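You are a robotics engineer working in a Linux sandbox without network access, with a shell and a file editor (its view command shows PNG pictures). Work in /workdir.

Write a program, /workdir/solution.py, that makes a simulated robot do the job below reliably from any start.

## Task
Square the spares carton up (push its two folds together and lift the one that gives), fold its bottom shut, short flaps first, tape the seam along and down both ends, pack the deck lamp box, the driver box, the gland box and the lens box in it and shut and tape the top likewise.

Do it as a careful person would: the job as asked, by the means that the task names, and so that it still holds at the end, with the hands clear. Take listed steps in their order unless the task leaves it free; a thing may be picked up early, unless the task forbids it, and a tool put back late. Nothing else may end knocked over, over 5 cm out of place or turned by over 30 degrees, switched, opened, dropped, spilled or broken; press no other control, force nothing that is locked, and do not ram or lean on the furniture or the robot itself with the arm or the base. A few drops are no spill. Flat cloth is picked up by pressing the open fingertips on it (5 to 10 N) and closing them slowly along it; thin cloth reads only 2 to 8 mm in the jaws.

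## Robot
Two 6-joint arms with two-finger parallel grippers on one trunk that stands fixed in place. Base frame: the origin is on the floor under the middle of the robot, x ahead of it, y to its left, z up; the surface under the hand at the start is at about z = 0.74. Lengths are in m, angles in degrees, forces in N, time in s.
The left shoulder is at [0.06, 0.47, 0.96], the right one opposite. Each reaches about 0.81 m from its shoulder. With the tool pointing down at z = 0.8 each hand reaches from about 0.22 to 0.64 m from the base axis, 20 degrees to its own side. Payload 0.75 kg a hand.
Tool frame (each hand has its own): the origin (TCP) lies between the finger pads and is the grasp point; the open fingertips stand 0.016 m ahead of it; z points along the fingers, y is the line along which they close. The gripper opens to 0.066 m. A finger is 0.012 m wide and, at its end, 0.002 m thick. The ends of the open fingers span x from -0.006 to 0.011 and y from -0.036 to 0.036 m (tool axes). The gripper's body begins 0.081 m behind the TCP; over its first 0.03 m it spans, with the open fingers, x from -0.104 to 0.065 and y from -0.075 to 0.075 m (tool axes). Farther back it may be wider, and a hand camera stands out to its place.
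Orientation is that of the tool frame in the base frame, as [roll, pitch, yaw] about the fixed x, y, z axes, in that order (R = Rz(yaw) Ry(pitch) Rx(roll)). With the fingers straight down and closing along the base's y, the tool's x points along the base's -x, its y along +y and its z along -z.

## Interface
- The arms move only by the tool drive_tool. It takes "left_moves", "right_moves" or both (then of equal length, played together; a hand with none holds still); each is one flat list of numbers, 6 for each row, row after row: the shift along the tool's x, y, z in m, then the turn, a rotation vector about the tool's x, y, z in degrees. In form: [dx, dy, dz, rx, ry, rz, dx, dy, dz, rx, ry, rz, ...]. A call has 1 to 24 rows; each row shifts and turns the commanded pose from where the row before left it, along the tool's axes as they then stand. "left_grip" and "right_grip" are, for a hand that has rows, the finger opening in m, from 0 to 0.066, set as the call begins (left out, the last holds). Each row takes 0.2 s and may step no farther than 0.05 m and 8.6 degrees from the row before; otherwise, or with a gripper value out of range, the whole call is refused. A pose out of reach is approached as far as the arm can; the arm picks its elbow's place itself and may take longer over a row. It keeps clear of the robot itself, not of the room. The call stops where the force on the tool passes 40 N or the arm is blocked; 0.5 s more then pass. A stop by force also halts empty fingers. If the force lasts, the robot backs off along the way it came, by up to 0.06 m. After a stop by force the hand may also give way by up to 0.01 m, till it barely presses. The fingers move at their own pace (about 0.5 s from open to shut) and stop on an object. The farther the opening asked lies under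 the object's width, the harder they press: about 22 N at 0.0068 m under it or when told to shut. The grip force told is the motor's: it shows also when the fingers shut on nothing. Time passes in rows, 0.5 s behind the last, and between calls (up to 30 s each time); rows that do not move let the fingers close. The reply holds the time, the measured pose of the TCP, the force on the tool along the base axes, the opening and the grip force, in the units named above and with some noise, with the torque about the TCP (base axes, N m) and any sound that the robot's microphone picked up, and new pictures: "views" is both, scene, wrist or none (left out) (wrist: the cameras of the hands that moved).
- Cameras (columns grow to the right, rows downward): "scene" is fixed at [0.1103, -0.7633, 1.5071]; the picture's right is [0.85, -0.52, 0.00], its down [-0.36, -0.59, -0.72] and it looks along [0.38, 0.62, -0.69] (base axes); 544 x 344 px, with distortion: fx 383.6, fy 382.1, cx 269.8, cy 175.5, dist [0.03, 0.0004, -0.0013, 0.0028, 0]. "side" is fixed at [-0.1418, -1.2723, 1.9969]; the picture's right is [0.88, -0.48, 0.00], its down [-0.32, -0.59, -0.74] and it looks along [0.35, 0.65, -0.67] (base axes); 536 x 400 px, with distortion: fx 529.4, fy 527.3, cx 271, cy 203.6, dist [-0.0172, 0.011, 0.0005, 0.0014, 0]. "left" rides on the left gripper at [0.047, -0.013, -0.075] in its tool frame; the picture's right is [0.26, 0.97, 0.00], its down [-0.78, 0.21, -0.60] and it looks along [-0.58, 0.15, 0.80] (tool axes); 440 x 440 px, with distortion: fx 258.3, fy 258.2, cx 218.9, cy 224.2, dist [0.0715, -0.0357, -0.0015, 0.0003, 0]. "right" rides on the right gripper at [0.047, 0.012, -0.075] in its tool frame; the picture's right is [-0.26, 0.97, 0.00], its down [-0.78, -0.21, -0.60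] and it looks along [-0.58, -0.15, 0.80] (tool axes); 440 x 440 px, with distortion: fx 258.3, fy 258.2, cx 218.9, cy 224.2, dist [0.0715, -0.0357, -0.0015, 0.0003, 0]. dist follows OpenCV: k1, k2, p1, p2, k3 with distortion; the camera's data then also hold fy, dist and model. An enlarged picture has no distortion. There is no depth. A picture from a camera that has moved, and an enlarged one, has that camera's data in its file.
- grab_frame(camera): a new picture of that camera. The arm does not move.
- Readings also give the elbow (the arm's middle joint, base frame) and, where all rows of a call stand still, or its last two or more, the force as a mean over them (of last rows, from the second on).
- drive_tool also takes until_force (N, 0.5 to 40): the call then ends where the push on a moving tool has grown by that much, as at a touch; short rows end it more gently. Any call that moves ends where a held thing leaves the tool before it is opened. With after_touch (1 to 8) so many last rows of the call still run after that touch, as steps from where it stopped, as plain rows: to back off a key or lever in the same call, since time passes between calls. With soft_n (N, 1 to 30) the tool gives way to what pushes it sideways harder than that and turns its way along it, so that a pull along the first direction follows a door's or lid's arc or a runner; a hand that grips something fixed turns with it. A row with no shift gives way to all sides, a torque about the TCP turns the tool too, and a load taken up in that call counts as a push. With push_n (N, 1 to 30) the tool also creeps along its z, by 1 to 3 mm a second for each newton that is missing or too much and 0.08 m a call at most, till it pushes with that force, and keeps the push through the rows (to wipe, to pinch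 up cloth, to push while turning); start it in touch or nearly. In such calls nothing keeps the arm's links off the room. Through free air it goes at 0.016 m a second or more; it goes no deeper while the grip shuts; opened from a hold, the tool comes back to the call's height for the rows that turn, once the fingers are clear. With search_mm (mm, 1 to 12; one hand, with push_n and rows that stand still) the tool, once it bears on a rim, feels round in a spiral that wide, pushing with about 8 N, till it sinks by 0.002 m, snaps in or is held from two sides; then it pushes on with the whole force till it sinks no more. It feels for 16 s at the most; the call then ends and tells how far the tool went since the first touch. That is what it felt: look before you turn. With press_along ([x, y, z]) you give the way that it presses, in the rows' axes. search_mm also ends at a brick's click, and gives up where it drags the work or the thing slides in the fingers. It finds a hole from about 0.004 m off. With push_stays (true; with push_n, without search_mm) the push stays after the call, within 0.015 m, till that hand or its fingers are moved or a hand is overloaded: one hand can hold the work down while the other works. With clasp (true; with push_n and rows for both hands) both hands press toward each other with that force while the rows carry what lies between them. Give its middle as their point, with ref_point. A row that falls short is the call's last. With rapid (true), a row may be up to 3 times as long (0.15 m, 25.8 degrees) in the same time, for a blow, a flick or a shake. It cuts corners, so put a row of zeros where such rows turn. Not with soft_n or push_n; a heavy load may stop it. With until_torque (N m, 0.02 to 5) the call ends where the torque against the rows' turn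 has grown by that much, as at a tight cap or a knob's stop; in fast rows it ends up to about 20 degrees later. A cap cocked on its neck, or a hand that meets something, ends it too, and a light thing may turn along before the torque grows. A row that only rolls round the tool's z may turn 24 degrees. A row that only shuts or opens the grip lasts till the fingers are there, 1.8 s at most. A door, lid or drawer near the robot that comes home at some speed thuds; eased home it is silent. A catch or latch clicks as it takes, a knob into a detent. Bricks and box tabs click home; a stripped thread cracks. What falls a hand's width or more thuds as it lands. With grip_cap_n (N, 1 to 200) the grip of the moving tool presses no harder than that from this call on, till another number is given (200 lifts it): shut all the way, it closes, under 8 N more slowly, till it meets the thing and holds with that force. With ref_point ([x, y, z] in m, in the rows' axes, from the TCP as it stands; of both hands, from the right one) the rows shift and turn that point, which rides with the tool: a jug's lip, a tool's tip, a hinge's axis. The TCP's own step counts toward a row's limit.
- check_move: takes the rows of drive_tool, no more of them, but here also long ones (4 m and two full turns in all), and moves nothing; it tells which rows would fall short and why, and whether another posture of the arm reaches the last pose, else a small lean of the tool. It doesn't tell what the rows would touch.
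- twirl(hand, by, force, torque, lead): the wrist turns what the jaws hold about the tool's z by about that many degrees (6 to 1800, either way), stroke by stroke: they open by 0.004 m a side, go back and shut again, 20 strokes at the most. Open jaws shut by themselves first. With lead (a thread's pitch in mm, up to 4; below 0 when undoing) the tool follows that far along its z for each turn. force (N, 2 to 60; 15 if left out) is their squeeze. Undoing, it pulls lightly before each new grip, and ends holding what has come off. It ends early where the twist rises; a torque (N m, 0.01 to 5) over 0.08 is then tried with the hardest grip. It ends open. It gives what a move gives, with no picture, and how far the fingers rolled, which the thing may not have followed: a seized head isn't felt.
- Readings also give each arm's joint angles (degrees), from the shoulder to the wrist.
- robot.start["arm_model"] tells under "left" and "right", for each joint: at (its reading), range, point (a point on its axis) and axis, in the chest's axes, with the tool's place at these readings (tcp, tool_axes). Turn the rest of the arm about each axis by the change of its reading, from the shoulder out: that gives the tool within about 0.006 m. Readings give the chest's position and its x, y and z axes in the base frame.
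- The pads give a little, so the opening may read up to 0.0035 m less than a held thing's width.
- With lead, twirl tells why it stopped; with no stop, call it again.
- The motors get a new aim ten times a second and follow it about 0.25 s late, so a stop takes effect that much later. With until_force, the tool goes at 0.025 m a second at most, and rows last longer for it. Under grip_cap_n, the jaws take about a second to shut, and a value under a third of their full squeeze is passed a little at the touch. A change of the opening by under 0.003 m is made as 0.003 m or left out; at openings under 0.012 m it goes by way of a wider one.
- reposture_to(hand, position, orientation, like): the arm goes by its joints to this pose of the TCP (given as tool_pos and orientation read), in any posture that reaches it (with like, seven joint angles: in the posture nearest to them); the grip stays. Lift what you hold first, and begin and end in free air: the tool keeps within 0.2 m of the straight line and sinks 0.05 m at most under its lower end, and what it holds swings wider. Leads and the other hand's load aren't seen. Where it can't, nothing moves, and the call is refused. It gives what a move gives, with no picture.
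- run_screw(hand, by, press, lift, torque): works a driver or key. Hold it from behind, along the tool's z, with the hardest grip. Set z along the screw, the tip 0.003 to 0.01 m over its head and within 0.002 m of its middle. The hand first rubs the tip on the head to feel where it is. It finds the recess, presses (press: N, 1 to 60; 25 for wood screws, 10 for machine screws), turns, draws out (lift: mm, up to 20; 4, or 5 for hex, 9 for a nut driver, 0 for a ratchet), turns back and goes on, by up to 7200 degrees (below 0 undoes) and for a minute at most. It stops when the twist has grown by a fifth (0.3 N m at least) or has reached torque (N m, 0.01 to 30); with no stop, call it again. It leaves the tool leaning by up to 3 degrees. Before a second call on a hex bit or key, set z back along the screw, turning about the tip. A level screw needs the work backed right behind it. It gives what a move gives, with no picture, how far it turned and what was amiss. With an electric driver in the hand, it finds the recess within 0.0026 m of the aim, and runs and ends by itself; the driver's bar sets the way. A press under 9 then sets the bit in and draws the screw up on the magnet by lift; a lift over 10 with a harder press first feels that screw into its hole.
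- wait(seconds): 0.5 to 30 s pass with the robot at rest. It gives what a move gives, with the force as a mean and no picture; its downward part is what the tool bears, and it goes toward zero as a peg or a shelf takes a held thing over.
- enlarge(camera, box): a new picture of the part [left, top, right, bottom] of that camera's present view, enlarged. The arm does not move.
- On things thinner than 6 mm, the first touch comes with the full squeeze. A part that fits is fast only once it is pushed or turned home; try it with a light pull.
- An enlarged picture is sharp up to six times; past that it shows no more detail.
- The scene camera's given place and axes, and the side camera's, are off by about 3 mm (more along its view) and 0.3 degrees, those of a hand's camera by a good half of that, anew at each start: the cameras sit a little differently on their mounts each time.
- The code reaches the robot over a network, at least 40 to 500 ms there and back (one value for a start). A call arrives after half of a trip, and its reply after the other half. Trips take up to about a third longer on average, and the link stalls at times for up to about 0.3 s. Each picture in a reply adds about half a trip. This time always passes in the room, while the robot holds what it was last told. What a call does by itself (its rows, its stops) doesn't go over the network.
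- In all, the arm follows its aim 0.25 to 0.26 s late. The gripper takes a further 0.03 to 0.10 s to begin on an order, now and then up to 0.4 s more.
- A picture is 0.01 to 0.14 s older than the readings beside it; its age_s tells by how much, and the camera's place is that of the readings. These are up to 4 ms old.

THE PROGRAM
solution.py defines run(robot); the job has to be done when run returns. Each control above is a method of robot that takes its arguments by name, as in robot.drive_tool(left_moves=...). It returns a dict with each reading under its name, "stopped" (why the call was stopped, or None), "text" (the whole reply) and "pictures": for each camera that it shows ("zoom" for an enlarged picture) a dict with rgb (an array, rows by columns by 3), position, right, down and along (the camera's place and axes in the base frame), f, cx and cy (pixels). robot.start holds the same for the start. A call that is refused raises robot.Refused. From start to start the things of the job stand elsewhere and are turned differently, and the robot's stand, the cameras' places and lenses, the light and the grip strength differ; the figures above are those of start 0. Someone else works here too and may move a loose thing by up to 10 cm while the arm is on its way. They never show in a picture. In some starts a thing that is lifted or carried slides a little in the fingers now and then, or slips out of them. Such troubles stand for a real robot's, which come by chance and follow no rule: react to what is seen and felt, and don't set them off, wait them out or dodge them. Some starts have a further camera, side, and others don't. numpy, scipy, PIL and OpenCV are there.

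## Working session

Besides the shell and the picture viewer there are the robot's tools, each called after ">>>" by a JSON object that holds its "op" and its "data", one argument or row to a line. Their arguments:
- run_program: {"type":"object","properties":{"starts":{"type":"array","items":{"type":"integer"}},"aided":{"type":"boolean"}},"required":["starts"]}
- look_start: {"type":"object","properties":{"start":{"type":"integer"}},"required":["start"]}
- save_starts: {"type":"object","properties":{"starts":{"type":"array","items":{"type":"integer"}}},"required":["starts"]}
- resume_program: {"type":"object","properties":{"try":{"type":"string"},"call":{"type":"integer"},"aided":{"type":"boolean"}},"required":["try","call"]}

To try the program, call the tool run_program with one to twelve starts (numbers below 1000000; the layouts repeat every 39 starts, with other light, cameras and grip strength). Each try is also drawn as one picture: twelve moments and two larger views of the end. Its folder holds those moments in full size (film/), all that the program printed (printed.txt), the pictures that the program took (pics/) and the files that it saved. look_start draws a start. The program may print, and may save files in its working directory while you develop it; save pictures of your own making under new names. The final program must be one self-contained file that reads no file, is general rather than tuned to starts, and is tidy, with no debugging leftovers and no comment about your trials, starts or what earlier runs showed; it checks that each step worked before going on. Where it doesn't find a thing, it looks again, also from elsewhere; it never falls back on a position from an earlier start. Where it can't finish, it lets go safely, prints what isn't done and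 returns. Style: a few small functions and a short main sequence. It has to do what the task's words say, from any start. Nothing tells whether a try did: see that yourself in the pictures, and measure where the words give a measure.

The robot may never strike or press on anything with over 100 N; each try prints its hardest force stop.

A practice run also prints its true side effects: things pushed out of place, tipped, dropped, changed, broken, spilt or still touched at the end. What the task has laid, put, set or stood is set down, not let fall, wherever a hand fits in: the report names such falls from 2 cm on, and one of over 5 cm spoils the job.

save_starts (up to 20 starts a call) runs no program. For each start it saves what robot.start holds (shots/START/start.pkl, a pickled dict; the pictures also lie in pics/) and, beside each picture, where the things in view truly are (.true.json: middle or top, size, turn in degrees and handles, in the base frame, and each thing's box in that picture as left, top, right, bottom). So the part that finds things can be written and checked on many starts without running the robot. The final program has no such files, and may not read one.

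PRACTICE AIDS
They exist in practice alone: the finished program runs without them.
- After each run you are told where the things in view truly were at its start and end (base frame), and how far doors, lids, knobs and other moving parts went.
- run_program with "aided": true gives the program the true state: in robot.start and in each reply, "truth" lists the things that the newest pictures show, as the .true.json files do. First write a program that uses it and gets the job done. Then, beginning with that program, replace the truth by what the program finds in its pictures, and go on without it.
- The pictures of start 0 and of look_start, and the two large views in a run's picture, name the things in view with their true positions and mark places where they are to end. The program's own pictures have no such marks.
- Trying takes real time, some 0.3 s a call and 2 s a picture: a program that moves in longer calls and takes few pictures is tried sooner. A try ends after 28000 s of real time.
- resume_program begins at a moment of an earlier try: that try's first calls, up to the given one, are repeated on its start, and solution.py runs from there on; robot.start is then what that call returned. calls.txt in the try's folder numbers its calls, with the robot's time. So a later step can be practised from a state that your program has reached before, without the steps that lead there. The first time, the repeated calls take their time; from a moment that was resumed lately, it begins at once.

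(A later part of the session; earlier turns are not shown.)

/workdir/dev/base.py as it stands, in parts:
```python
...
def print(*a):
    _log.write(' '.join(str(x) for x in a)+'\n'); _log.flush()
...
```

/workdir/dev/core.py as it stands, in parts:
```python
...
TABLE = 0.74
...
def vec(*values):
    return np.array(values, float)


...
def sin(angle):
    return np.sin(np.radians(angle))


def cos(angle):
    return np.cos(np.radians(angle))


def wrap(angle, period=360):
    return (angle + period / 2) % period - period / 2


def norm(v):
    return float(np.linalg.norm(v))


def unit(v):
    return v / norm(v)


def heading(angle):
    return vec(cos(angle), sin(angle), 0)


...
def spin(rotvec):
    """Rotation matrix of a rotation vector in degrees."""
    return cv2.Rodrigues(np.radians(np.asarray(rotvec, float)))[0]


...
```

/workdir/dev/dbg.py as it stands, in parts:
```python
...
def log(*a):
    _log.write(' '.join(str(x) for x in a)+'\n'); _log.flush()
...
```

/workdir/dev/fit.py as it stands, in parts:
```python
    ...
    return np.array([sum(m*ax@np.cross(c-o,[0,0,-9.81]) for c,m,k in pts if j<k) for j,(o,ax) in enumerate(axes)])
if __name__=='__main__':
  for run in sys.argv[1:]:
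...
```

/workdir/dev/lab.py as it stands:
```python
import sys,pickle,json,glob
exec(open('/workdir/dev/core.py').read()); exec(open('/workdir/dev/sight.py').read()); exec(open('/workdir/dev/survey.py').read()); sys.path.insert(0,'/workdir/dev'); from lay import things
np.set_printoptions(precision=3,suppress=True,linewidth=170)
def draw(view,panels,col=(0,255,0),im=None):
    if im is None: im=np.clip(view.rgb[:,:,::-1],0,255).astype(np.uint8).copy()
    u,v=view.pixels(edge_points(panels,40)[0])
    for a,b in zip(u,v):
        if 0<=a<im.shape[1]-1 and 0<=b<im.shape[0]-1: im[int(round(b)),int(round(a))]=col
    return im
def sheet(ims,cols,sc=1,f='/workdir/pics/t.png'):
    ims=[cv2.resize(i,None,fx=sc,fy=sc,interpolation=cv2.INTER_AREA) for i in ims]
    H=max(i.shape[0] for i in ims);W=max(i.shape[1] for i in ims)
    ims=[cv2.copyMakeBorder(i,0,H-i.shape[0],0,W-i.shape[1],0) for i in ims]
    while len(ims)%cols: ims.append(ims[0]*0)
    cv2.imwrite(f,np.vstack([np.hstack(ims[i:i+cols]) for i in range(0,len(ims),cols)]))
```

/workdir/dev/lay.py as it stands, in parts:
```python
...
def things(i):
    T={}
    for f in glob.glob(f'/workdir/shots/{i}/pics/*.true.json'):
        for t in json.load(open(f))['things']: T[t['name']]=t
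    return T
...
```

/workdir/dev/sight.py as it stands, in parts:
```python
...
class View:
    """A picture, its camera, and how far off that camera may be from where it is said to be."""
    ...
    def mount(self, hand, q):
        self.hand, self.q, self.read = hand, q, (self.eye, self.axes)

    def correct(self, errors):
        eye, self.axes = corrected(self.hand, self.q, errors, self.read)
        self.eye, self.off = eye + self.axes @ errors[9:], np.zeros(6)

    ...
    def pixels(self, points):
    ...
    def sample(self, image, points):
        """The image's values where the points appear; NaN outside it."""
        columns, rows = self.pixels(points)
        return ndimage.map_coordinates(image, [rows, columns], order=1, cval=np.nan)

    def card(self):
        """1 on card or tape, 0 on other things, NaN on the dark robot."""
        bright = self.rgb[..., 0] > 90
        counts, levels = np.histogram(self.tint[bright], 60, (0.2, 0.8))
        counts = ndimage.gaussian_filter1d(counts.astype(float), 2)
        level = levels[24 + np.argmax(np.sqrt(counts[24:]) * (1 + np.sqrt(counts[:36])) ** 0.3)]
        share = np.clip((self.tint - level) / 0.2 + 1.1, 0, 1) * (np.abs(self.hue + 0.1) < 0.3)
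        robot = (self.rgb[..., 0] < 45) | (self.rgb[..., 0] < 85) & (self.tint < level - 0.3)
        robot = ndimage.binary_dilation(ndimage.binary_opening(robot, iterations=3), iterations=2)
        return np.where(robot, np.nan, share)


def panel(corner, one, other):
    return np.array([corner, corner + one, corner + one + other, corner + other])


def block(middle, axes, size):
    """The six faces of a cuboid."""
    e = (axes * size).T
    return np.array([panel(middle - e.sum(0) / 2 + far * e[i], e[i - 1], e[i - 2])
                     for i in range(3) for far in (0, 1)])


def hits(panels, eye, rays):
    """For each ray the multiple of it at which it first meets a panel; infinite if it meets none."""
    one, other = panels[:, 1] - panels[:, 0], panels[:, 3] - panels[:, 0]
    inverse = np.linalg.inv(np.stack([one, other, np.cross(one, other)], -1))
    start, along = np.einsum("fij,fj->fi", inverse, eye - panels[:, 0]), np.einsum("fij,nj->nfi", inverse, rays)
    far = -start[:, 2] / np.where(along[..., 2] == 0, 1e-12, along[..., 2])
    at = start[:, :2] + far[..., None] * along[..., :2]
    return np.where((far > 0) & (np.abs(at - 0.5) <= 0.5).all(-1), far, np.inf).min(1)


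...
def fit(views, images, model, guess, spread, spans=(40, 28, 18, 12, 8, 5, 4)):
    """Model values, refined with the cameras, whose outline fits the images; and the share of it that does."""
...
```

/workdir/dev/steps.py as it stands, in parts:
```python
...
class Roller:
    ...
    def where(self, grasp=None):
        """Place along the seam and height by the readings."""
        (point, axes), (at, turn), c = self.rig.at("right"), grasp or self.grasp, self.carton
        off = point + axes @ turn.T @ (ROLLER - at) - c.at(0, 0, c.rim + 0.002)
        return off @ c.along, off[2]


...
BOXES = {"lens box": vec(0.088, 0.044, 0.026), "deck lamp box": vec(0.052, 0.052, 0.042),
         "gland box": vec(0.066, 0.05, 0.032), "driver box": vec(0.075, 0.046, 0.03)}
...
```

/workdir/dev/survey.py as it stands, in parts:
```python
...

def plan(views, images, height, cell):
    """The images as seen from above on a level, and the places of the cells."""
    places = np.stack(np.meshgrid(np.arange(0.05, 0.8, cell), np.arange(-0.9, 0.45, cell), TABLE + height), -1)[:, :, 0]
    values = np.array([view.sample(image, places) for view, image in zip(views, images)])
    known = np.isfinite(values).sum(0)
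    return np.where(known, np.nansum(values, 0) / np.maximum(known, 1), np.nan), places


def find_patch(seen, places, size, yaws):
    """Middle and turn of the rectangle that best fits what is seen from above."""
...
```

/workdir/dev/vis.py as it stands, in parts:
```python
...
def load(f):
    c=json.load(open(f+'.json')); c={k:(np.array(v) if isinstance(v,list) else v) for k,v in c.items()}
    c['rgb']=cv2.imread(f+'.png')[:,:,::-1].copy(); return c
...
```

View /workdir/pics/t.png

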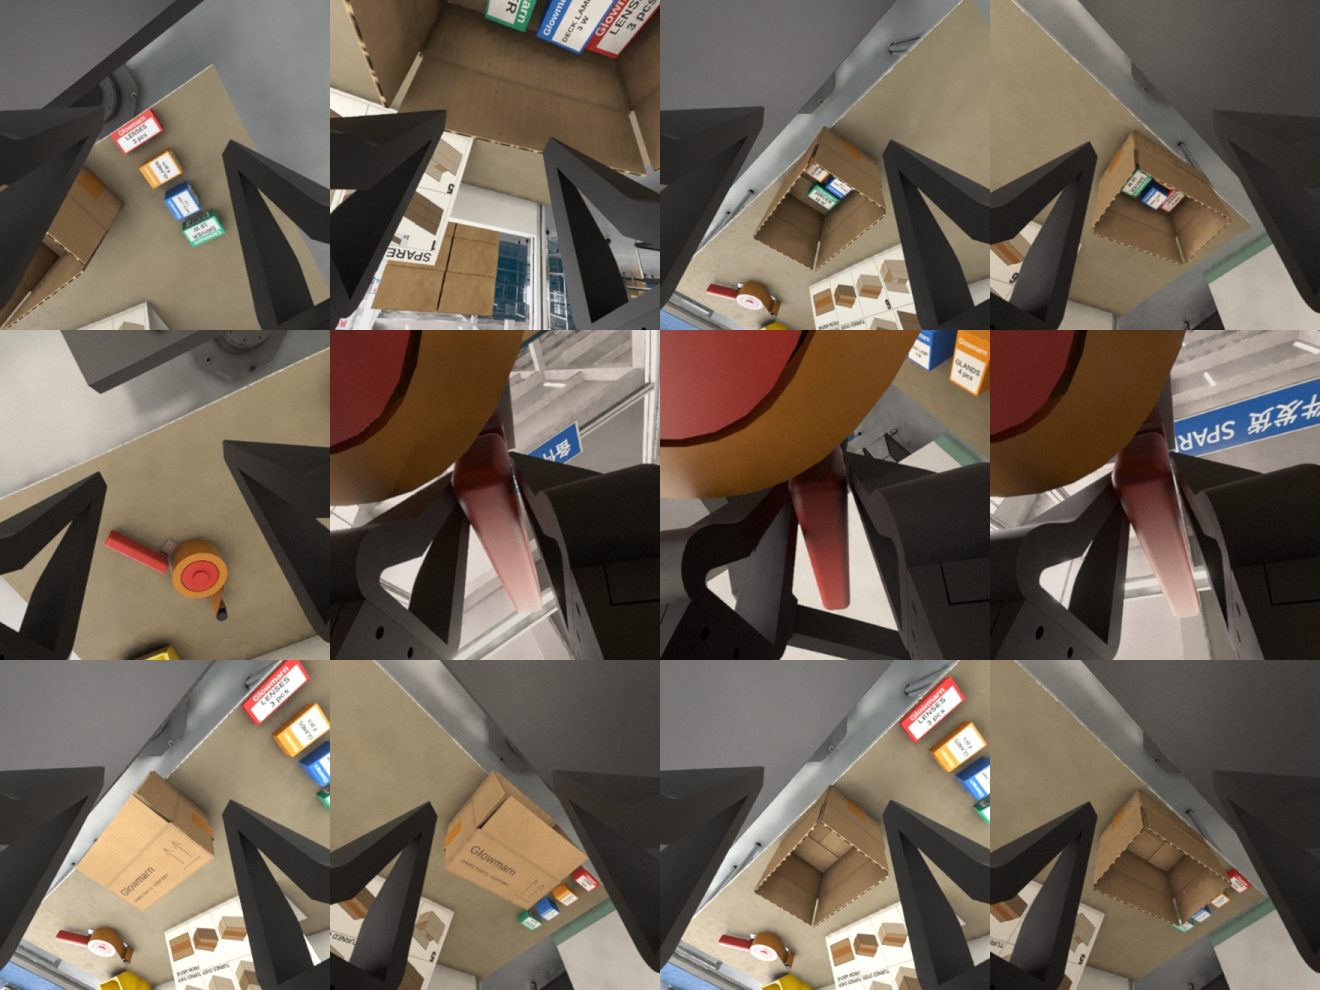

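```bash
cd /workdir; cat > /tmp/col.py <<'E'
exec(open('/workdir/dev/lab.py').read()); exec(open('/workdir/dev/steps.py').read())
import collections
D=collections.defaultdict(list)
def vis_pts(view,panels):
    eye=view.eye; out=[]
    for k,p in enumerate(panels):
        n=np.cross(p[1]-p[0],p[3]-p[0]); n=unit(n)*np.sign(n@(p.mean(0)-panels.mean((0,1))))
        if n@unit(eye-p.mean(0))>0.3:
            uv=[(a,b) for a in np.linspace(.2,.8,5) for b in np.linspace(.3,.7,3)]
            out.append((abs(n[2])>0.9,np.array([p[0]+a*(p[1]-p[0])+b*(p[3]-p[0]) for a,b in uv])))
    return out
for i in range(39):
    st=pickle.load(open('shots/%d/start.pkl'%i,'rb')); T=things(i)
    for cam,pic in st['pictures'].items():
        if cam not in('scene','side'): continue
        v=View(pic); f=lambda P:np.array([np.nanmedian(v.sample(im,P)) for im in (v.tint,v.hue,v.rgb[...,0])])
        tab=f(np.array([[x,y,TABLE] for x in np.arange(0.22,0.7,0.02) for y in np.arange(-0.8,0.3,0.02)]))
        D['table abs'].append(tab); tab=tab*(1,1,0)
        for n in BOXES:
            if n in T:
                t=T[n]; 
                for top,P in vis_pts(v,block(vec(*t['centre']),spin(Z*(t['yaw']+(90 if n=='gland box' else 0))),BOXES[n])):
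                    if not top: D[n].append(f(P)-tab)
        if 'red tape gun' in T:
            t=T['red tape gun']; G=spin(Z*t['yaw']); c=vec(*t['centre'])
            D['handle'].append(f(np.array([c+G@vec(x,-0.018,0.017) for x in np.linspace(-0.14,-0.05,9)]))-tab)
            D['roll'].append(f(np.array([c+G@vec(0.034+0.046*cos(a),0.0095+0.046*sin(a),0.026) for a in range(0,360,20)]))-tab)
            D['core'].append(f(np.array([c+G@vec(0.034+0.025*cos(a),0.0095+0.025*sin(a),0.026) for a in range(0,360,20)]))-tab)
        if 'spares carton' in T:
            t=T['spares carton']; D['card'].append(f(np.array([vec(*t['centre'])+(a,b,0.008) for a in(-.05,0,.05) for b in(-.05,0,.05)]))-tab)
for k,v in D.items():
    v=np.array(v); v=v[np.isfinite(v).all(1)]; v=v[v[:,2]>45] if 'box' not in k else v
    print(k,len(v),*[np.percentile(v[:,j],(3,15,50,85,97)).round(2) for j in range(3)])
E
python3 /tmp/col.py 2>/dev/null
```

```text
table abs 78 [0.2  0.26 0.31 0.34 0.36] [-0.15 -0.12 -0.1  -0.08 -0.06] [124.45 133.39 145.23 158.42 168.5 ]
lens box 107 [-0.27 -0.13  0.73  0.92  1.  ] [0.11 0.17 0.9  1.13 1.17] [ 65.38  82.8  113.26 145.93 169.51]
deck lamp box 100 [-1.42 -1.39 -1.27 -0.33 -0.25] [0.03 0.07 0.1  0.15 0.17] [ 32.79  37.49  52.89 101.4  130.85]
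gland box 104 [-0.26 -0.02  1.1   1.25  1.39] [-0.5  -0.4  -0.31  0.1   0.12] [ 57.83  91.07 129.73 173.35 191.95]
driver box 106 [-0.92 -0.87 -0.67 -0.27 -0.2 ] [-1.08 -1.   -0.78  0.02  0.11] [ 30.7   37.92  53.22  86.6  117.87]
card 74 [0.22 0.23 0.24 0.27 0.29] [-0.06 -0.04 -0.02 -0.01 -0.01] [153.2  161.45 178.28 194.2  205.18]
handle 15 [-0.12  0.12  0.43  0.69  0.79] [0.14 0.4  0.69 0.93 0.99] [108.39 183.83 209.12 231.59 246.04]
roll 16 [-0.11  0.18  0.39  0.84  0.94] [-0.28 -0.23  0.04  0.11  0.13] [ 71.46 177.59 197.15 222.32 237.32]
core 16 [-0.23  0.21  0.41  0.86  0.87] [0.12 0.44 0.69 1.03 1.05] [ 67.76 184.24 205.26 236.11 242.19]
```

```bash
cd /workdir; python3 - <<'E'
s=open('dev/sight.py').read()
s=s.replace('''        robot = (self.rgb[..., 0] < 45) | (self.rgb[..., 0] < 85) & (self.tint < level - 0.3)
        robot = ndimage.binary_dilation(ndimage.binary_opening(robot, iterations=3), iterations=2)
        return np.where(robot, np.nan, share)
''','''        return self.unless_robot(share)

    def unless_robot(self, image):
        light, grey = self.rgb.max(2), np.hypot(self.tint, self.hue)
        robot = (light < 45) & (grey < 0.6) | (light < 85) & (grey < 0.25)
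        return np.where(ndimage.binary_dilation(ndimage.binary_opening(robot, iterations=3), iterations=2), np.nan, image)

    def colour(self, tint, hue, least):
        """1 where the picture has more than the least share of this colour."""
        share = (self.tint * tint + self.hue * hue - 1.5 * np.abs(self.tint * hue - self.hue * tint)) / (tint ** 2 + hue ** 2)
        return np.clip((share - least) / 0.15, 0, 1) * (self.rgb.max(2) > 35)

    def thing(self, near, *colours):
        """1 on these colours and on what shines brighter than the table around the place."""
        ring = vec(*near[:2], TABLE) + [radius * heading(az) for radius in (0.07, 0.1, 0.13) for az in range(0, 360, 10)]
        table = np.array([self.sample(self.rgb[..., i], ring) for i in range(3)]).T
        table = table[np.abs(np.log(table[:, 0] / table[:, 2]) - 0.3) < 0.16]
        shine = (self.rgb / np.median(table, 0)).max(2) if len(table) > 5 else np.zeros_like(self.tint)
        return self.unless_robot(np.max([np.clip((shine - 1.3) / 0.2, 0, 1), *[self.colour(*c) for c in colours]], 0))
''')
s=s.replace('''def hits(panels''','''def drum(middle, axes, radius, length):
    """A cylinder about the third axis."""
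    return np.concatenate([block(middle, axes @ spin(Z * angle), (2 * radius, 0.398 * radius, length))
                           for angle in np.arange(0, 180, 22.5)])


def hits(panels''')
open('dev/sight.py','w').write(s)
s=open('dev/survey.py').read()
s=s.replace('''def plan(views, images, height, cell):
    """The images as seen from above on a level, and the places of the cells."""
    places = np.stack(np.meshgrid(np.arange(0.05, 0.8, cell), np.arange(-0.9, 0.45, cell), TABLE + height), -1)[:, :, 0]
''','''def plan(views, images, height, cell, low=(0.05, -0.9), high=(0.8, 0.45)):
    """The images as seen from above on a level, and the places of the cells."""
    places = np.stack(np.meshgrid(*[np.arange(a, b, cell) for a, b in zip(low, high)], TABLE + height), -1)[:, :, 0]
''')
open('dev/survey.py','w').write(s)
E
cat > dev/find.py <<'E'


# ------------------------------------------------------------------- finding

RED, ORANGE, BLUE, GREEN = (1.15, 1.0, 0.18), (1.5, -0.45, 0.55), (-1.05, 0, 0.35), (-0.5, -1.05, 0.3)
COLOURS = {"lens box": RED, "deck lamp box": BLUE, "gland box": ORANGE, "driver box": GREEN}


def patches(view, image, height, size, low, high):
    """Middles of the strongest patches of about that size on a level."""
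    seen, places = plan([view], [image], height, 0.005, low, high)
    seen = ndimage.gaussian_filter(np.nan_to_num(seen), size / 0.015, mode="constant")
    peaks = (seen == ndimage.maximum_filter(seen, 15)) & (seen > 0.1)
    return places[peaks][np.argsort(-seen[peaks])[:3], :2]


def best_fit(views, images, model, guesses, spread, spans):
    """The best of the fits from several guesses: values and quality."""
    best = (None, 0)
    for guess in guesses:
        best = max(best, fit([copy.copy(view) for view in views], images, model, guess, spread, spans), key=lambda f: f[1])
        if best[1] > 0.9:
            break
    return best


def spot_box(view, name, low=(0.15, -0.35), high=(0.8, 0.45)):
    size = BOXES[name]

    def model(place):
        return block(vec(*place[:2], TABLE + size[2] / 2), spin(Z * place[2]), size)

    for near in patches(view, view.colour(*COLOURS[name]), size[2] / 2, 0.06, low, high):
        image = view.thing(near, COLOURS[name])
        rough = find_patch(*plan([view], [image], size[2] / 2, 0.003, near - 0.075, near + 0.075), size[:2] + 0.008, range(0, 180, 15))
        scale = view.lens[0, 0] / norm(view.eye - vec(*near, TABLE)) / 1000
        place, quality = best_fit([view], [image], model, [rough + (0, 0, turn) for turn in (0, 90, 45, -45)] + [vec(*near, rough[2])],
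                                  vec(0.02, 0.02, 30), [int(mm * scale) + 3 for mm in (16, 10, 6, 3, 2)])
        if quality > 0.7:
            return place, quality
    return None, 0
E
cat > /tmp/v1.py <<'E'
exec(open('/workdir/dev/lab.py').read()); exec(open('/workdir/dev/steps.py').read()); exec(open('/workdir/dev/find.py').read())
import time,warnings; warnings.simplefilter('ignore')
def lv(f):
    d=pickle.load(open(f,'rb')); v=View(d['pic'])
    if d['q'] is not None: v.mount(d['cam'],d['q']); v.correct(d['errors'])
    return v,d
if __name__=='__main__':
  for f in sorted(glob.glob('runs/057*/look*.pkl')+glob.glob('runs/072*/look*.pkl')):
    v,d=lv(f)
    if d['tag'] not in('s_park','s_pack') or d['cam']=='right': continue
    o=[]; t0=time.time()
    for n in BOXES:
        p,q=spot_box(v,n); t=d['T'][n]
        o.append('-' if p is None else '%3.0f %3.0f %3.0f q%.2f'%(*(p[:2]-t['centre'][:2])*1e3,wrap(p[2]-t['yaw']-(90 if n=='gland box' else 0),90 if 'lamp' in n else 180),q))
    print(f[5:].replace('start','').replace('/look',' ')[:-4],d['cam'][0],' | '.join('%17s'%x for x in o),'%.1fs'%(time.time()-t0))
E
python3 /tmp/v1.py
```

```text
057_0 033 l  13 -10  -2 q0.78 |  10  -7  -3 q0.79 |  14  -6  -1 q0.82 |                 - 2.1s
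057_0 034 s                 - |   4  10   9 q0.94 |                 - |                 - 0.2s
057_0 044 l  14  -9  -2 q0.78 |  11  -7  -3 q0.79 |  12  -4   0 q0.98 |                 - 1.5s
057_0 045 s                 - |   4  10   8 q0.94 |  -3  -2  -4 q0.91 |                 - 0.6s
057_0 054 l  13 -10  -1 q0.78 |  10  -8  -3 q0.82 |  12  -4   0 q0.98 |                 - 1.5s
057_0 055 s   1   5   2 q0.92 |   4  10   8 q0.94 |  -0  13  -4 q0.90 |                 - 0.4s
057_0 061 l   8  -6  -1 q0.79 |   9  -6  -2 q0.79 |  11  -3   0 q0.98 |                 - 1.5s
057_0 062 s   1   6   1 q0.92 |   4  10   8 q0.94 |  -3  -2  -4 q0.92 |                 - 0.7s
057_0 068 l  13  -9  -1 q0.79 |  11  -8  -2 q0.80 |  13  -4   0 q0.98 |                 - 1.5s
057_0 069 s   1   6   1 q0.92 |   4  10   9 q0.94 |  -3  -2  -5 q0.91 |                 - 0.7s
057_0 075 l   8  -7  -1 q0.79 |   9  -6  -2 q0.81 |  11  -3   0 q0.98 |                 - 1.5s
057_0 076 s   1   6   2 q0.91 |   4  10   8 q0.94 |  -3  -2  -4 q0.92 |                 - 0.7s
057_0 082 l   8  -6  -1 q0.79 |   9  -6  -2 q0.80 |  12  -3   0 q0.98 |                 - 1.6s
057_0 083 s   1   6   1 q0.92 |   4  10   9 q0.94 |  -3  -2  -5 q0.90 |                 - 0.7s
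057_0 089 l  12  -8  -1 q0.79 |  10  -7  -3 q0.78 |  12  -4   0 q0.98 |                 - 1.6s
057_0 090 s   1   6   1 q0.92 |   4  10   8 q0.94 |  -0  13  -4 q0.90 |                 - 0.5s
057_0 096 l  12  -8  -2 q0.79 |  10  -7  -2 q0.80 |  12  -4   0 q0.98 |                 - 1.6s
057_0 097 s   1   6   1 q0.92 |   4  10   9 q0.94 |  -0  11  -5 q0.91 |                 - 0.4s
057_24 035 l   2  -0   0 q0.97 |   3  -3  -1 q0.81 |   3  -2  -1 q0.74 |   4  -3   2 q0.75 1.7s
057_24 036 s  -2   3  -1 q0.94 |  -1  -3   3 q0.92 |                 - |                 - 1.9s
057_24 045 l   2  -1   1 q0.99 |   4  -1  -0 q0.81 |   3  -0  -0 q0.73 |   5  -2   2 q0.74 1.7s
057_24 046 s  -3  -7   0 q0.92 |  -1  -3   2 q0.93 |                 - |                 - 1.9s
057_24 057 l   1   0   1 q0.99 |   3  -2  -0 q0.81 |   2   1  -1 q0.97 |   4  -1   2 q0.73 1.2s
057_24 058 s  -3  -7   0 q0.93 |  -1  -3   2 q0.92 |  -0  -5  -7 q0.84 |                 - 1.6s
057_24 069 l   1  -1   1 q0.99 |   3  -2  -2 q0.92 |   2  -0  -0 q0.97 |   4  -2   2 q0.74 1.4s
057_24 070 s  -3  -7   0 q0.92 |   1  -3  -9 q0.90 |  -1 -10  -7 q0.85 |                 - 1.8s
057_24 079 l  -0  -1   1 q0.99 |   2  -2  -2 q0.95 |   1  -0  -0 q0.97 |                 - 0.9s
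057_24 080 s  -3  -7   0 q0.92 |   1  -3  -8 q0.90 |  -0  -5  -6 q0.84 |                 - 1.8s
057_35 033 l   2   4   1 q0.96 |   2   1  -1 q0.93 |   0  -3   1 q0.81 |   1   1   1 q0.93 1.4s
057_35 034 s  -8   1   1 q0.96 |  -8   3   2 q0.89 |                 - |                 - 0.5s
057_35 043 l   1   3   1 q0.97 |   3  -1  -1 q0.94 |  -1  -4   1 q0.81 |  -2   0   0 q0.98 0.9s
057_35 044 s  -8   0   1 q0.96 |  -9   3   4 q0.88 |                 - |                 - 0.5s
057_35 055 l   1   4   1 q0.97 |   3  -0  -1 q0.94 |  -1   2  -1 q0.98 |  -2   1   0 q0.98 0.4s
057_35 056 s  -8   1   1 q0.96 |  -9   3   4 q0.87 |  -8   1  -2 q0.92 |                 - 0.6s
057_35 067 l   2   3   1 q0.96 |                 - |  -1   2  -1 q0.97 |  -2   1   0 q0.98 0.3s
057_35 068 s  -8   1   1 q0.96 |  -5  23  -4 q0.90 |  -8   1  -1 q0.92 |                 - 0.3s
057_35 074 l   1   3   1 q0.97 |                 - |  -0   2  -1 q0.98 |  -1   1   0 q0.98 0.3s
057_35 075 s -11   0   6 q0.92 |  -5  23  -5 q0.90 |  -8   1  -1 q0.94 |                 - 0.3s
057_35 084 l                 - |                 - |  -1   2  -0 q0.97 |  -2   0   0 q0.98 0.2s
057_35 085 s  -8  -1   0 q0.94 |  -5  23  -3 q0.94 |  -7   2  -1 q0.93 |                 - 0.3s
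072_24 284 l   4   1   1 q0.98 |   8  -2  -1 q0.86 |                 - |   4   1  -0 q0.84 1.5s
072_24 285 s -16  -2 -19 q0.73 |                 - |                 - |                 - 1.1s
072_24 295 l   9   0   1 q0.72 |                 - |                 - |                 - 0.3s
072_24 296 s                 - |                 - |                 - |                 - 0.5s
072_24 298 l                 - |   5  -3  -1 q0.87 | -35 -163  14 q0.72 |                 - 1.5s
072_24 299 s                 - |                 - |                 - |                 - 0.5s
072_24 309 l                 - |                 - |                 - |                 - 0.3s
072_24 310 s                 - |                 - |                 - |                 - 0.5s
072_24 312 l                 - |                 - |                 - |   1   2  -2 q0.72 0.9s
072_24 313 s                 - |                 - |                 - |                 - 0.6s
072_24 324 l                 - |                 - |  -1  -3   2 q0.80 |                 - 0.6s
072_24 325 s                 - |                 - |                 - |                 - 0.5s
072_24 327 l                 - |                 - |                 - |   5   3  -1 q0.74 0.9s
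072_24 328 s                 - |                 - |                 - |                 - 0.6s
072_24 339 l                 - |                 - |                 - |                 - 0.6s
072_24 340 s                 - |                 - |                 - |                 - 0.5s
072_24 343 l                 - |                 - |                 - |  17  14  83 q0.71 1.4s
072_24 345 s                 - |                 - |                 - |                 - 0.6s
```

```bash
cd /workdir; cat > /tmp/v2.py <<'E'
exec(open('/tmp/v1.py').read().split("if __name__")[0])
ims=[]
for f in ('057_start0/look033','057_start24/look035','072_start24/look284','057_start35/look084'):
    v,d=lv('runs/'+f+'.pkl'); P=np.concatenate([block(vec(*d['T'][n]['centre']),spin(Z*(d['T'][n]['yaw']+(90 if n=='gland box' else 0))),BOXES[n]) for n in BOXES])
    c=P.reshape(-1,3).mean(0); u,w=[int(np.clip(a,110,330)) for a in v.pixels(c)]
    m=v.thing(c,*COLOURS.values()); m=np.dstack([np.nan_to_num(m,nan=0.4)*255]*3).astype(np.uint8)
    own=np.dstack([v.colour(*COLOURS[n])*255 for n in ('deck lamp box','driver box','lens box')]); own[...,1:]+=v.colour(*ORANGE)[...,None]*200
    for im in (draw(v,P,(255,0,255)),m,np.clip(own,0,255).astype(np.uint8)): ims.append(im[w-110:w+110,u-110:u+110])
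sheet(ims[0::3]+ims[1::3]+ims[2::3],4,1.5)
E
python3 /tmp/v2.py
```

```text
(no output)
```

View /workdir/pics/t.png

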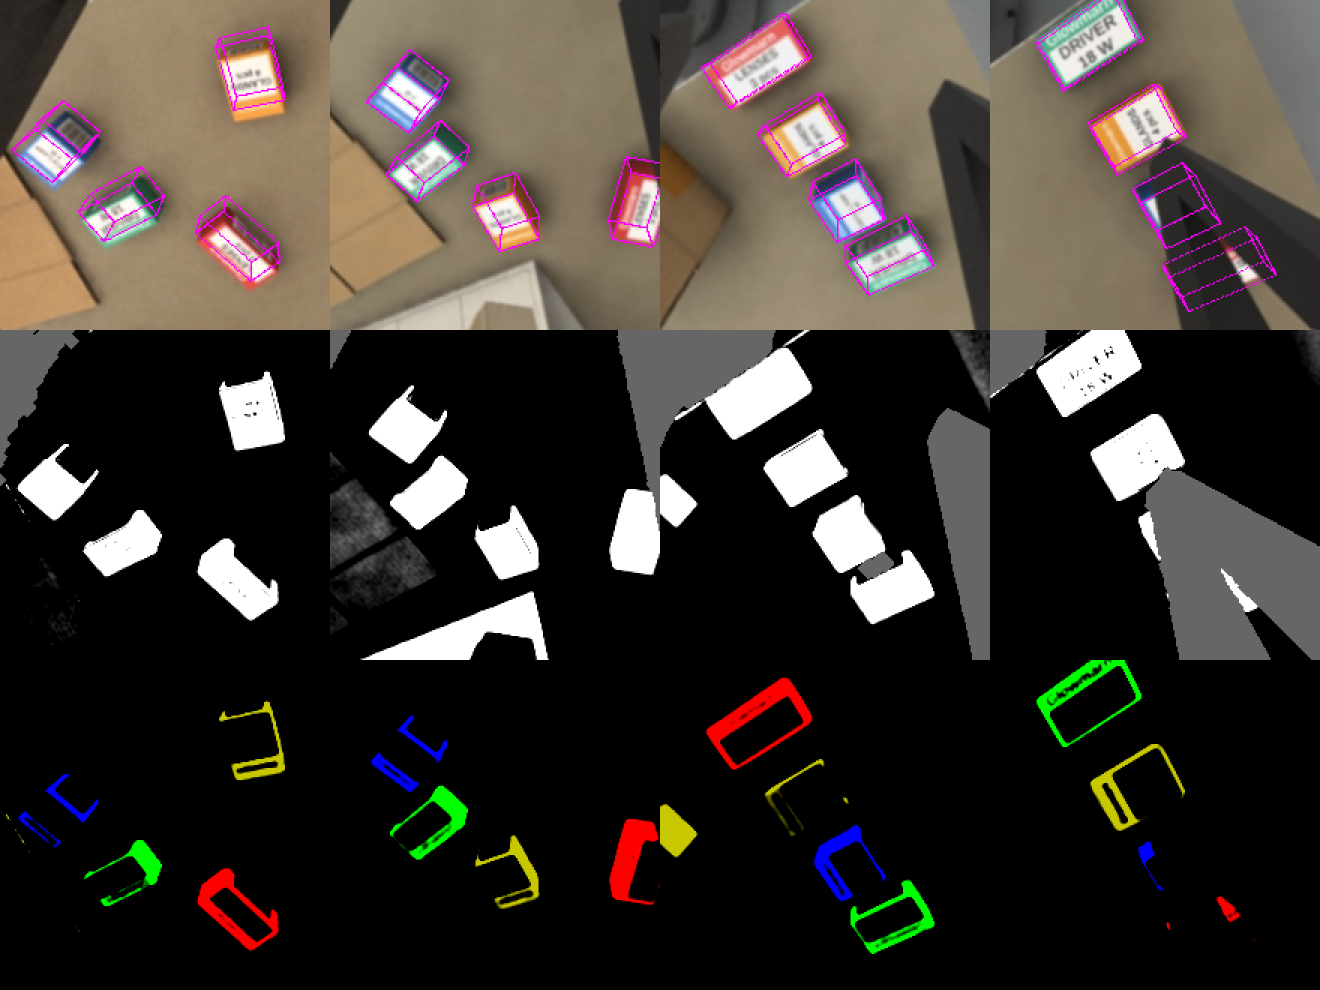

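```bash
cd /workdir; python3 - <<'E'
s=open('dev/sight.py').read()
a=s.index('    def thing(self'); b=s.index('def panel')
s=s[:a]+'''    def thing(self, near):
        """1 on what is unlike both card and the table around the place."""
        ring = vec(*near[:2], TABLE) + [radius * heading(az) for radius in (0.07, 0.1, 0.13) for az in range(0, 360, 10)]
        layers = (self.tint, self.hue, np.log(self.rgb.max(2)))
        table = np.array([self.sample(layer, ring) for layer in layers]).T
        table = table[(np.abs(table[:, :2] - (0.3, -0.1)) < 0.17).all(1)]
        if len(table) < 6:
            return np.zeros_like(self.tint)
        tint, hue, light = (layer - level for layer, level in zip(layers, np.median(table, 0)))
        unlike = np.max([tint / 0.5, -tint / 0.16, np.abs(hue) / 0.22, light / 0.35, -light / 0.6], 0)
        return self.unless_robot(np.clip(2 * unlike - 1.5, 0, 1))


'''+s[b:]
open('dev/sight.py','w').write(s)
s=open('dev/find.py').read()
a=s.index('def spot_box')
s=s[:a]+'''def spot_box(view, name, low=(0.15, -0.35), high=(0.8, 0.45)):
    size, colours = BOXES[name], {other: view.colour(*colour) for other, colour in COLOURS.items()}

    def model(place):
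        return block(vec(*place[:2], TABLE + size[2] / 2), spin(Z * place[2]), size)

    for near in patches(view, colours[name], size[2], 0.06, low, high):
        image, scale = view.thing(near), view.lens[0, 0] / norm(view.eye - vec(*near, TABLE)) / 1000
        seen, places = plan([view], [image], size[2] * 0.7, 0.003, near - 0.07, near + 0.07)
        seen[np.linalg.norm(places[..., :2] - near, axis=2) > 0.066] = 0
        rough = find_patch(seen, places, size[:2] + 0.008, range(0, 180, 15))
        place, quality = best_fit([view], [image], model, [rough + (0, 0, turn) for turn in (0, 90, 45, -45)] + [vec(*near, rough[2])],
                                  vec(0.02, 0.02, 30), [int(mm * scale) + 3 for mm in (16, 10, 6, 3, 2)])
        if quality > 0.6:
            top = face_points(model(place)[-1], 16)
            shares = {other: np.nanmean(view.sample(image, top)) for other, image in colours.items()}
            if max(shares, key=shares.get) == name and np.nanmean(view.sample(view.tint, top) < 0.22) > 0.25:
                return place, quality
    return None, 0
'''
s=s.replace("(seen > 0.1)","(seen > 0.015)").replace("(1.5, -0.45, 0.55)","(1.5, -0.45, 0.45)").replace("(-1.05, 0, 0.35)","(-1.05, 0, 0.25)").replace("(-0.5, -1.05, 0.3)","(-0.5, -1.05, 0.2)")
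s=s.replace('''def best_fit''','''def face_points(face, count):
    one, other = np.meshgrid(*[np.linspace(0.03, 0.97, count)] * 2)
    return face[0] + one.reshape(-1, 1) * (face[1] - face[0]) + other.reshape(-1, 1) * (face[3] - face[0])


def best_fit''')
open('dev/find.py','w').write(s)
E
sed -i "s/if d\['tag'\] not in('s_park','s_pack') or d\['cam'\]=='right': continue/if d['tag'] not in('s_park','s_pack') or d['cam']!='left' or f.split('look')[1][:3] in('054','061','068','075','082','089'): continue/" /tmp/v1.py; python3 /tmp/v1.py
```

```text
057_0 033 l   8  -7  -1 q0.85 |   8  -2  -3 q0.89 |  13  -5  -1 q0.65 |   9  -2  -1 q0.99 1.6s
057_0 044 l   9  -5  -1 q0.85 |   8  -2  -4 q0.90 |  13  -4   0 q0.94 |  10  -2  -0 q0.98 0.9s
057_0 096 l   7  -6  -0 q0.94 |   7  -2  -3 q0.87 |  13  -4  -1 q0.87 |   9  -2  -1 q0.99 1.4s
057_24 035 l  -2  -0   1 q0.97 |  -0   2  -1 q0.77 |   0   2  -0 q0.77 |   1   3  -0 q0.96 1.5s
057_24 045 l   4  -1  -0 q0.78 |   1   3  -1 q0.77 |   2   2   0 q0.77 |   1   5  -0 q0.94 1.8s
057_24 057 l   3   0  -0 q0.77 |  -0   4  -1 q0.78 |   2   1   0 q0.98 |   0   5  -0 q0.93 1.2s
057_24 069 l   3  -1  -0 q0.77 |  -2  -4  -1 q0.83 |   1  -1   0 q0.92 |   1   3   0 q0.94 1.4s
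057_24 079 l   2  -1  -1 q0.77 |  -2  -4  -1 q0.89 |   0  -0   0 q0.94 |  12  72 -19 q0.63 1.8s
057_35 033 l  -2   7   0 q0.97 |  -3   6   6 q0.83 |  -0  -1   1 q0.81 |  -2   5   1 q0.80 1.9s
057_35 043 l  -2   6   0 q0.97 |  -4   7   4 q0.87 |  -1  -1   1 q0.81 |   1  -1   0 q0.74 1.8s
057_35 055 l  -2   7   0 q0.97 |  -4   8   3 q0.87 |  -2   2  -0 q0.98 |   1   0  -0 q0.67 1.2s
057_35 067 l  -2   7   0 q0.97 |  -3  -2  -3 q0.97 |  -2   1  -0 q0.98 |   1   0   0 q0.68 1.3s
057_35 074 l  -2   5   0 q0.96 |  -3  -2  -2 q0.96 |  -1   1  -0 q0.98 |   1  -0  -0 q0.68 1.3s
057_35 084 l                 - |  -3  -2  -2 q0.97 |  -2   1   0 q0.98 |   2   0  -0 q0.72 1.3s
072_24 284 l   6   1   0 q0.90 |  -1   2   4 q0.81 |   4  -0   1 q0.85 |   2   3   0 q0.87 2.2s
072_24 295 l                 - |                 - |                 - |  17   3 -44 q0.61 0.7s
072_24 298 l                 - |  -2   2   4 q0.68 | -34 -161  13 q0.69 |   0   2  -0 q0.74 1.4s
072_24 309 l                 - |                 - |                 - |                 - 0.8s
072_24 312 l                 - |                 - |   1   0   1 q0.83 |  -1   2  -0 q0.93 1.2s
072_24 324 l                 - |                 - |                 - |                 - 0.3s
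072_24 327 l                 - |                 - |                 - |   2   4  -0 q0.91 0.6s
072_24 339 l                 - |                 - |                 - |                 - 0.4s
072_24 343 l                 - |                 - |                 - |                 - 2.4s
```

```bash
cd /workdir; cat > /tmp/v2.py <<'E'
exec(open('/tmp/v1.py').read().split("if __name__")[0])
ims=[]
for f in ('057_start0/look033','057_start24/look045','072_start24/look298','057_start35/look055'):
    v,d=lv('runs/'+f+'.pkl'); P=np.concatenate([block(vec(*d['T'][n]['centre']),spin(Z*(d['T'][n]['yaw']+(90 if n=='gland box' else 0))),BOXES[n]) for n in BOXES])
    c=P.reshape(-1,3).mean(0); u,w=[int(np.clip(a,110,330)) for a in v.pixels(c)]
    m=v.thing(c); m=np.dstack([np.nan_to_num(m,nan=0.4)*255]*3).astype(np.uint8)
    for im in (d['pic']['rgb'][:,:,::-1].copy(),m): ims.append(im[w-110:w+110,u-110:u+110])
sheet(ims[0::2]+ims[1::2],4,1.5)
E
python3 /tmp/v2.py
```

```text
(no output)
```

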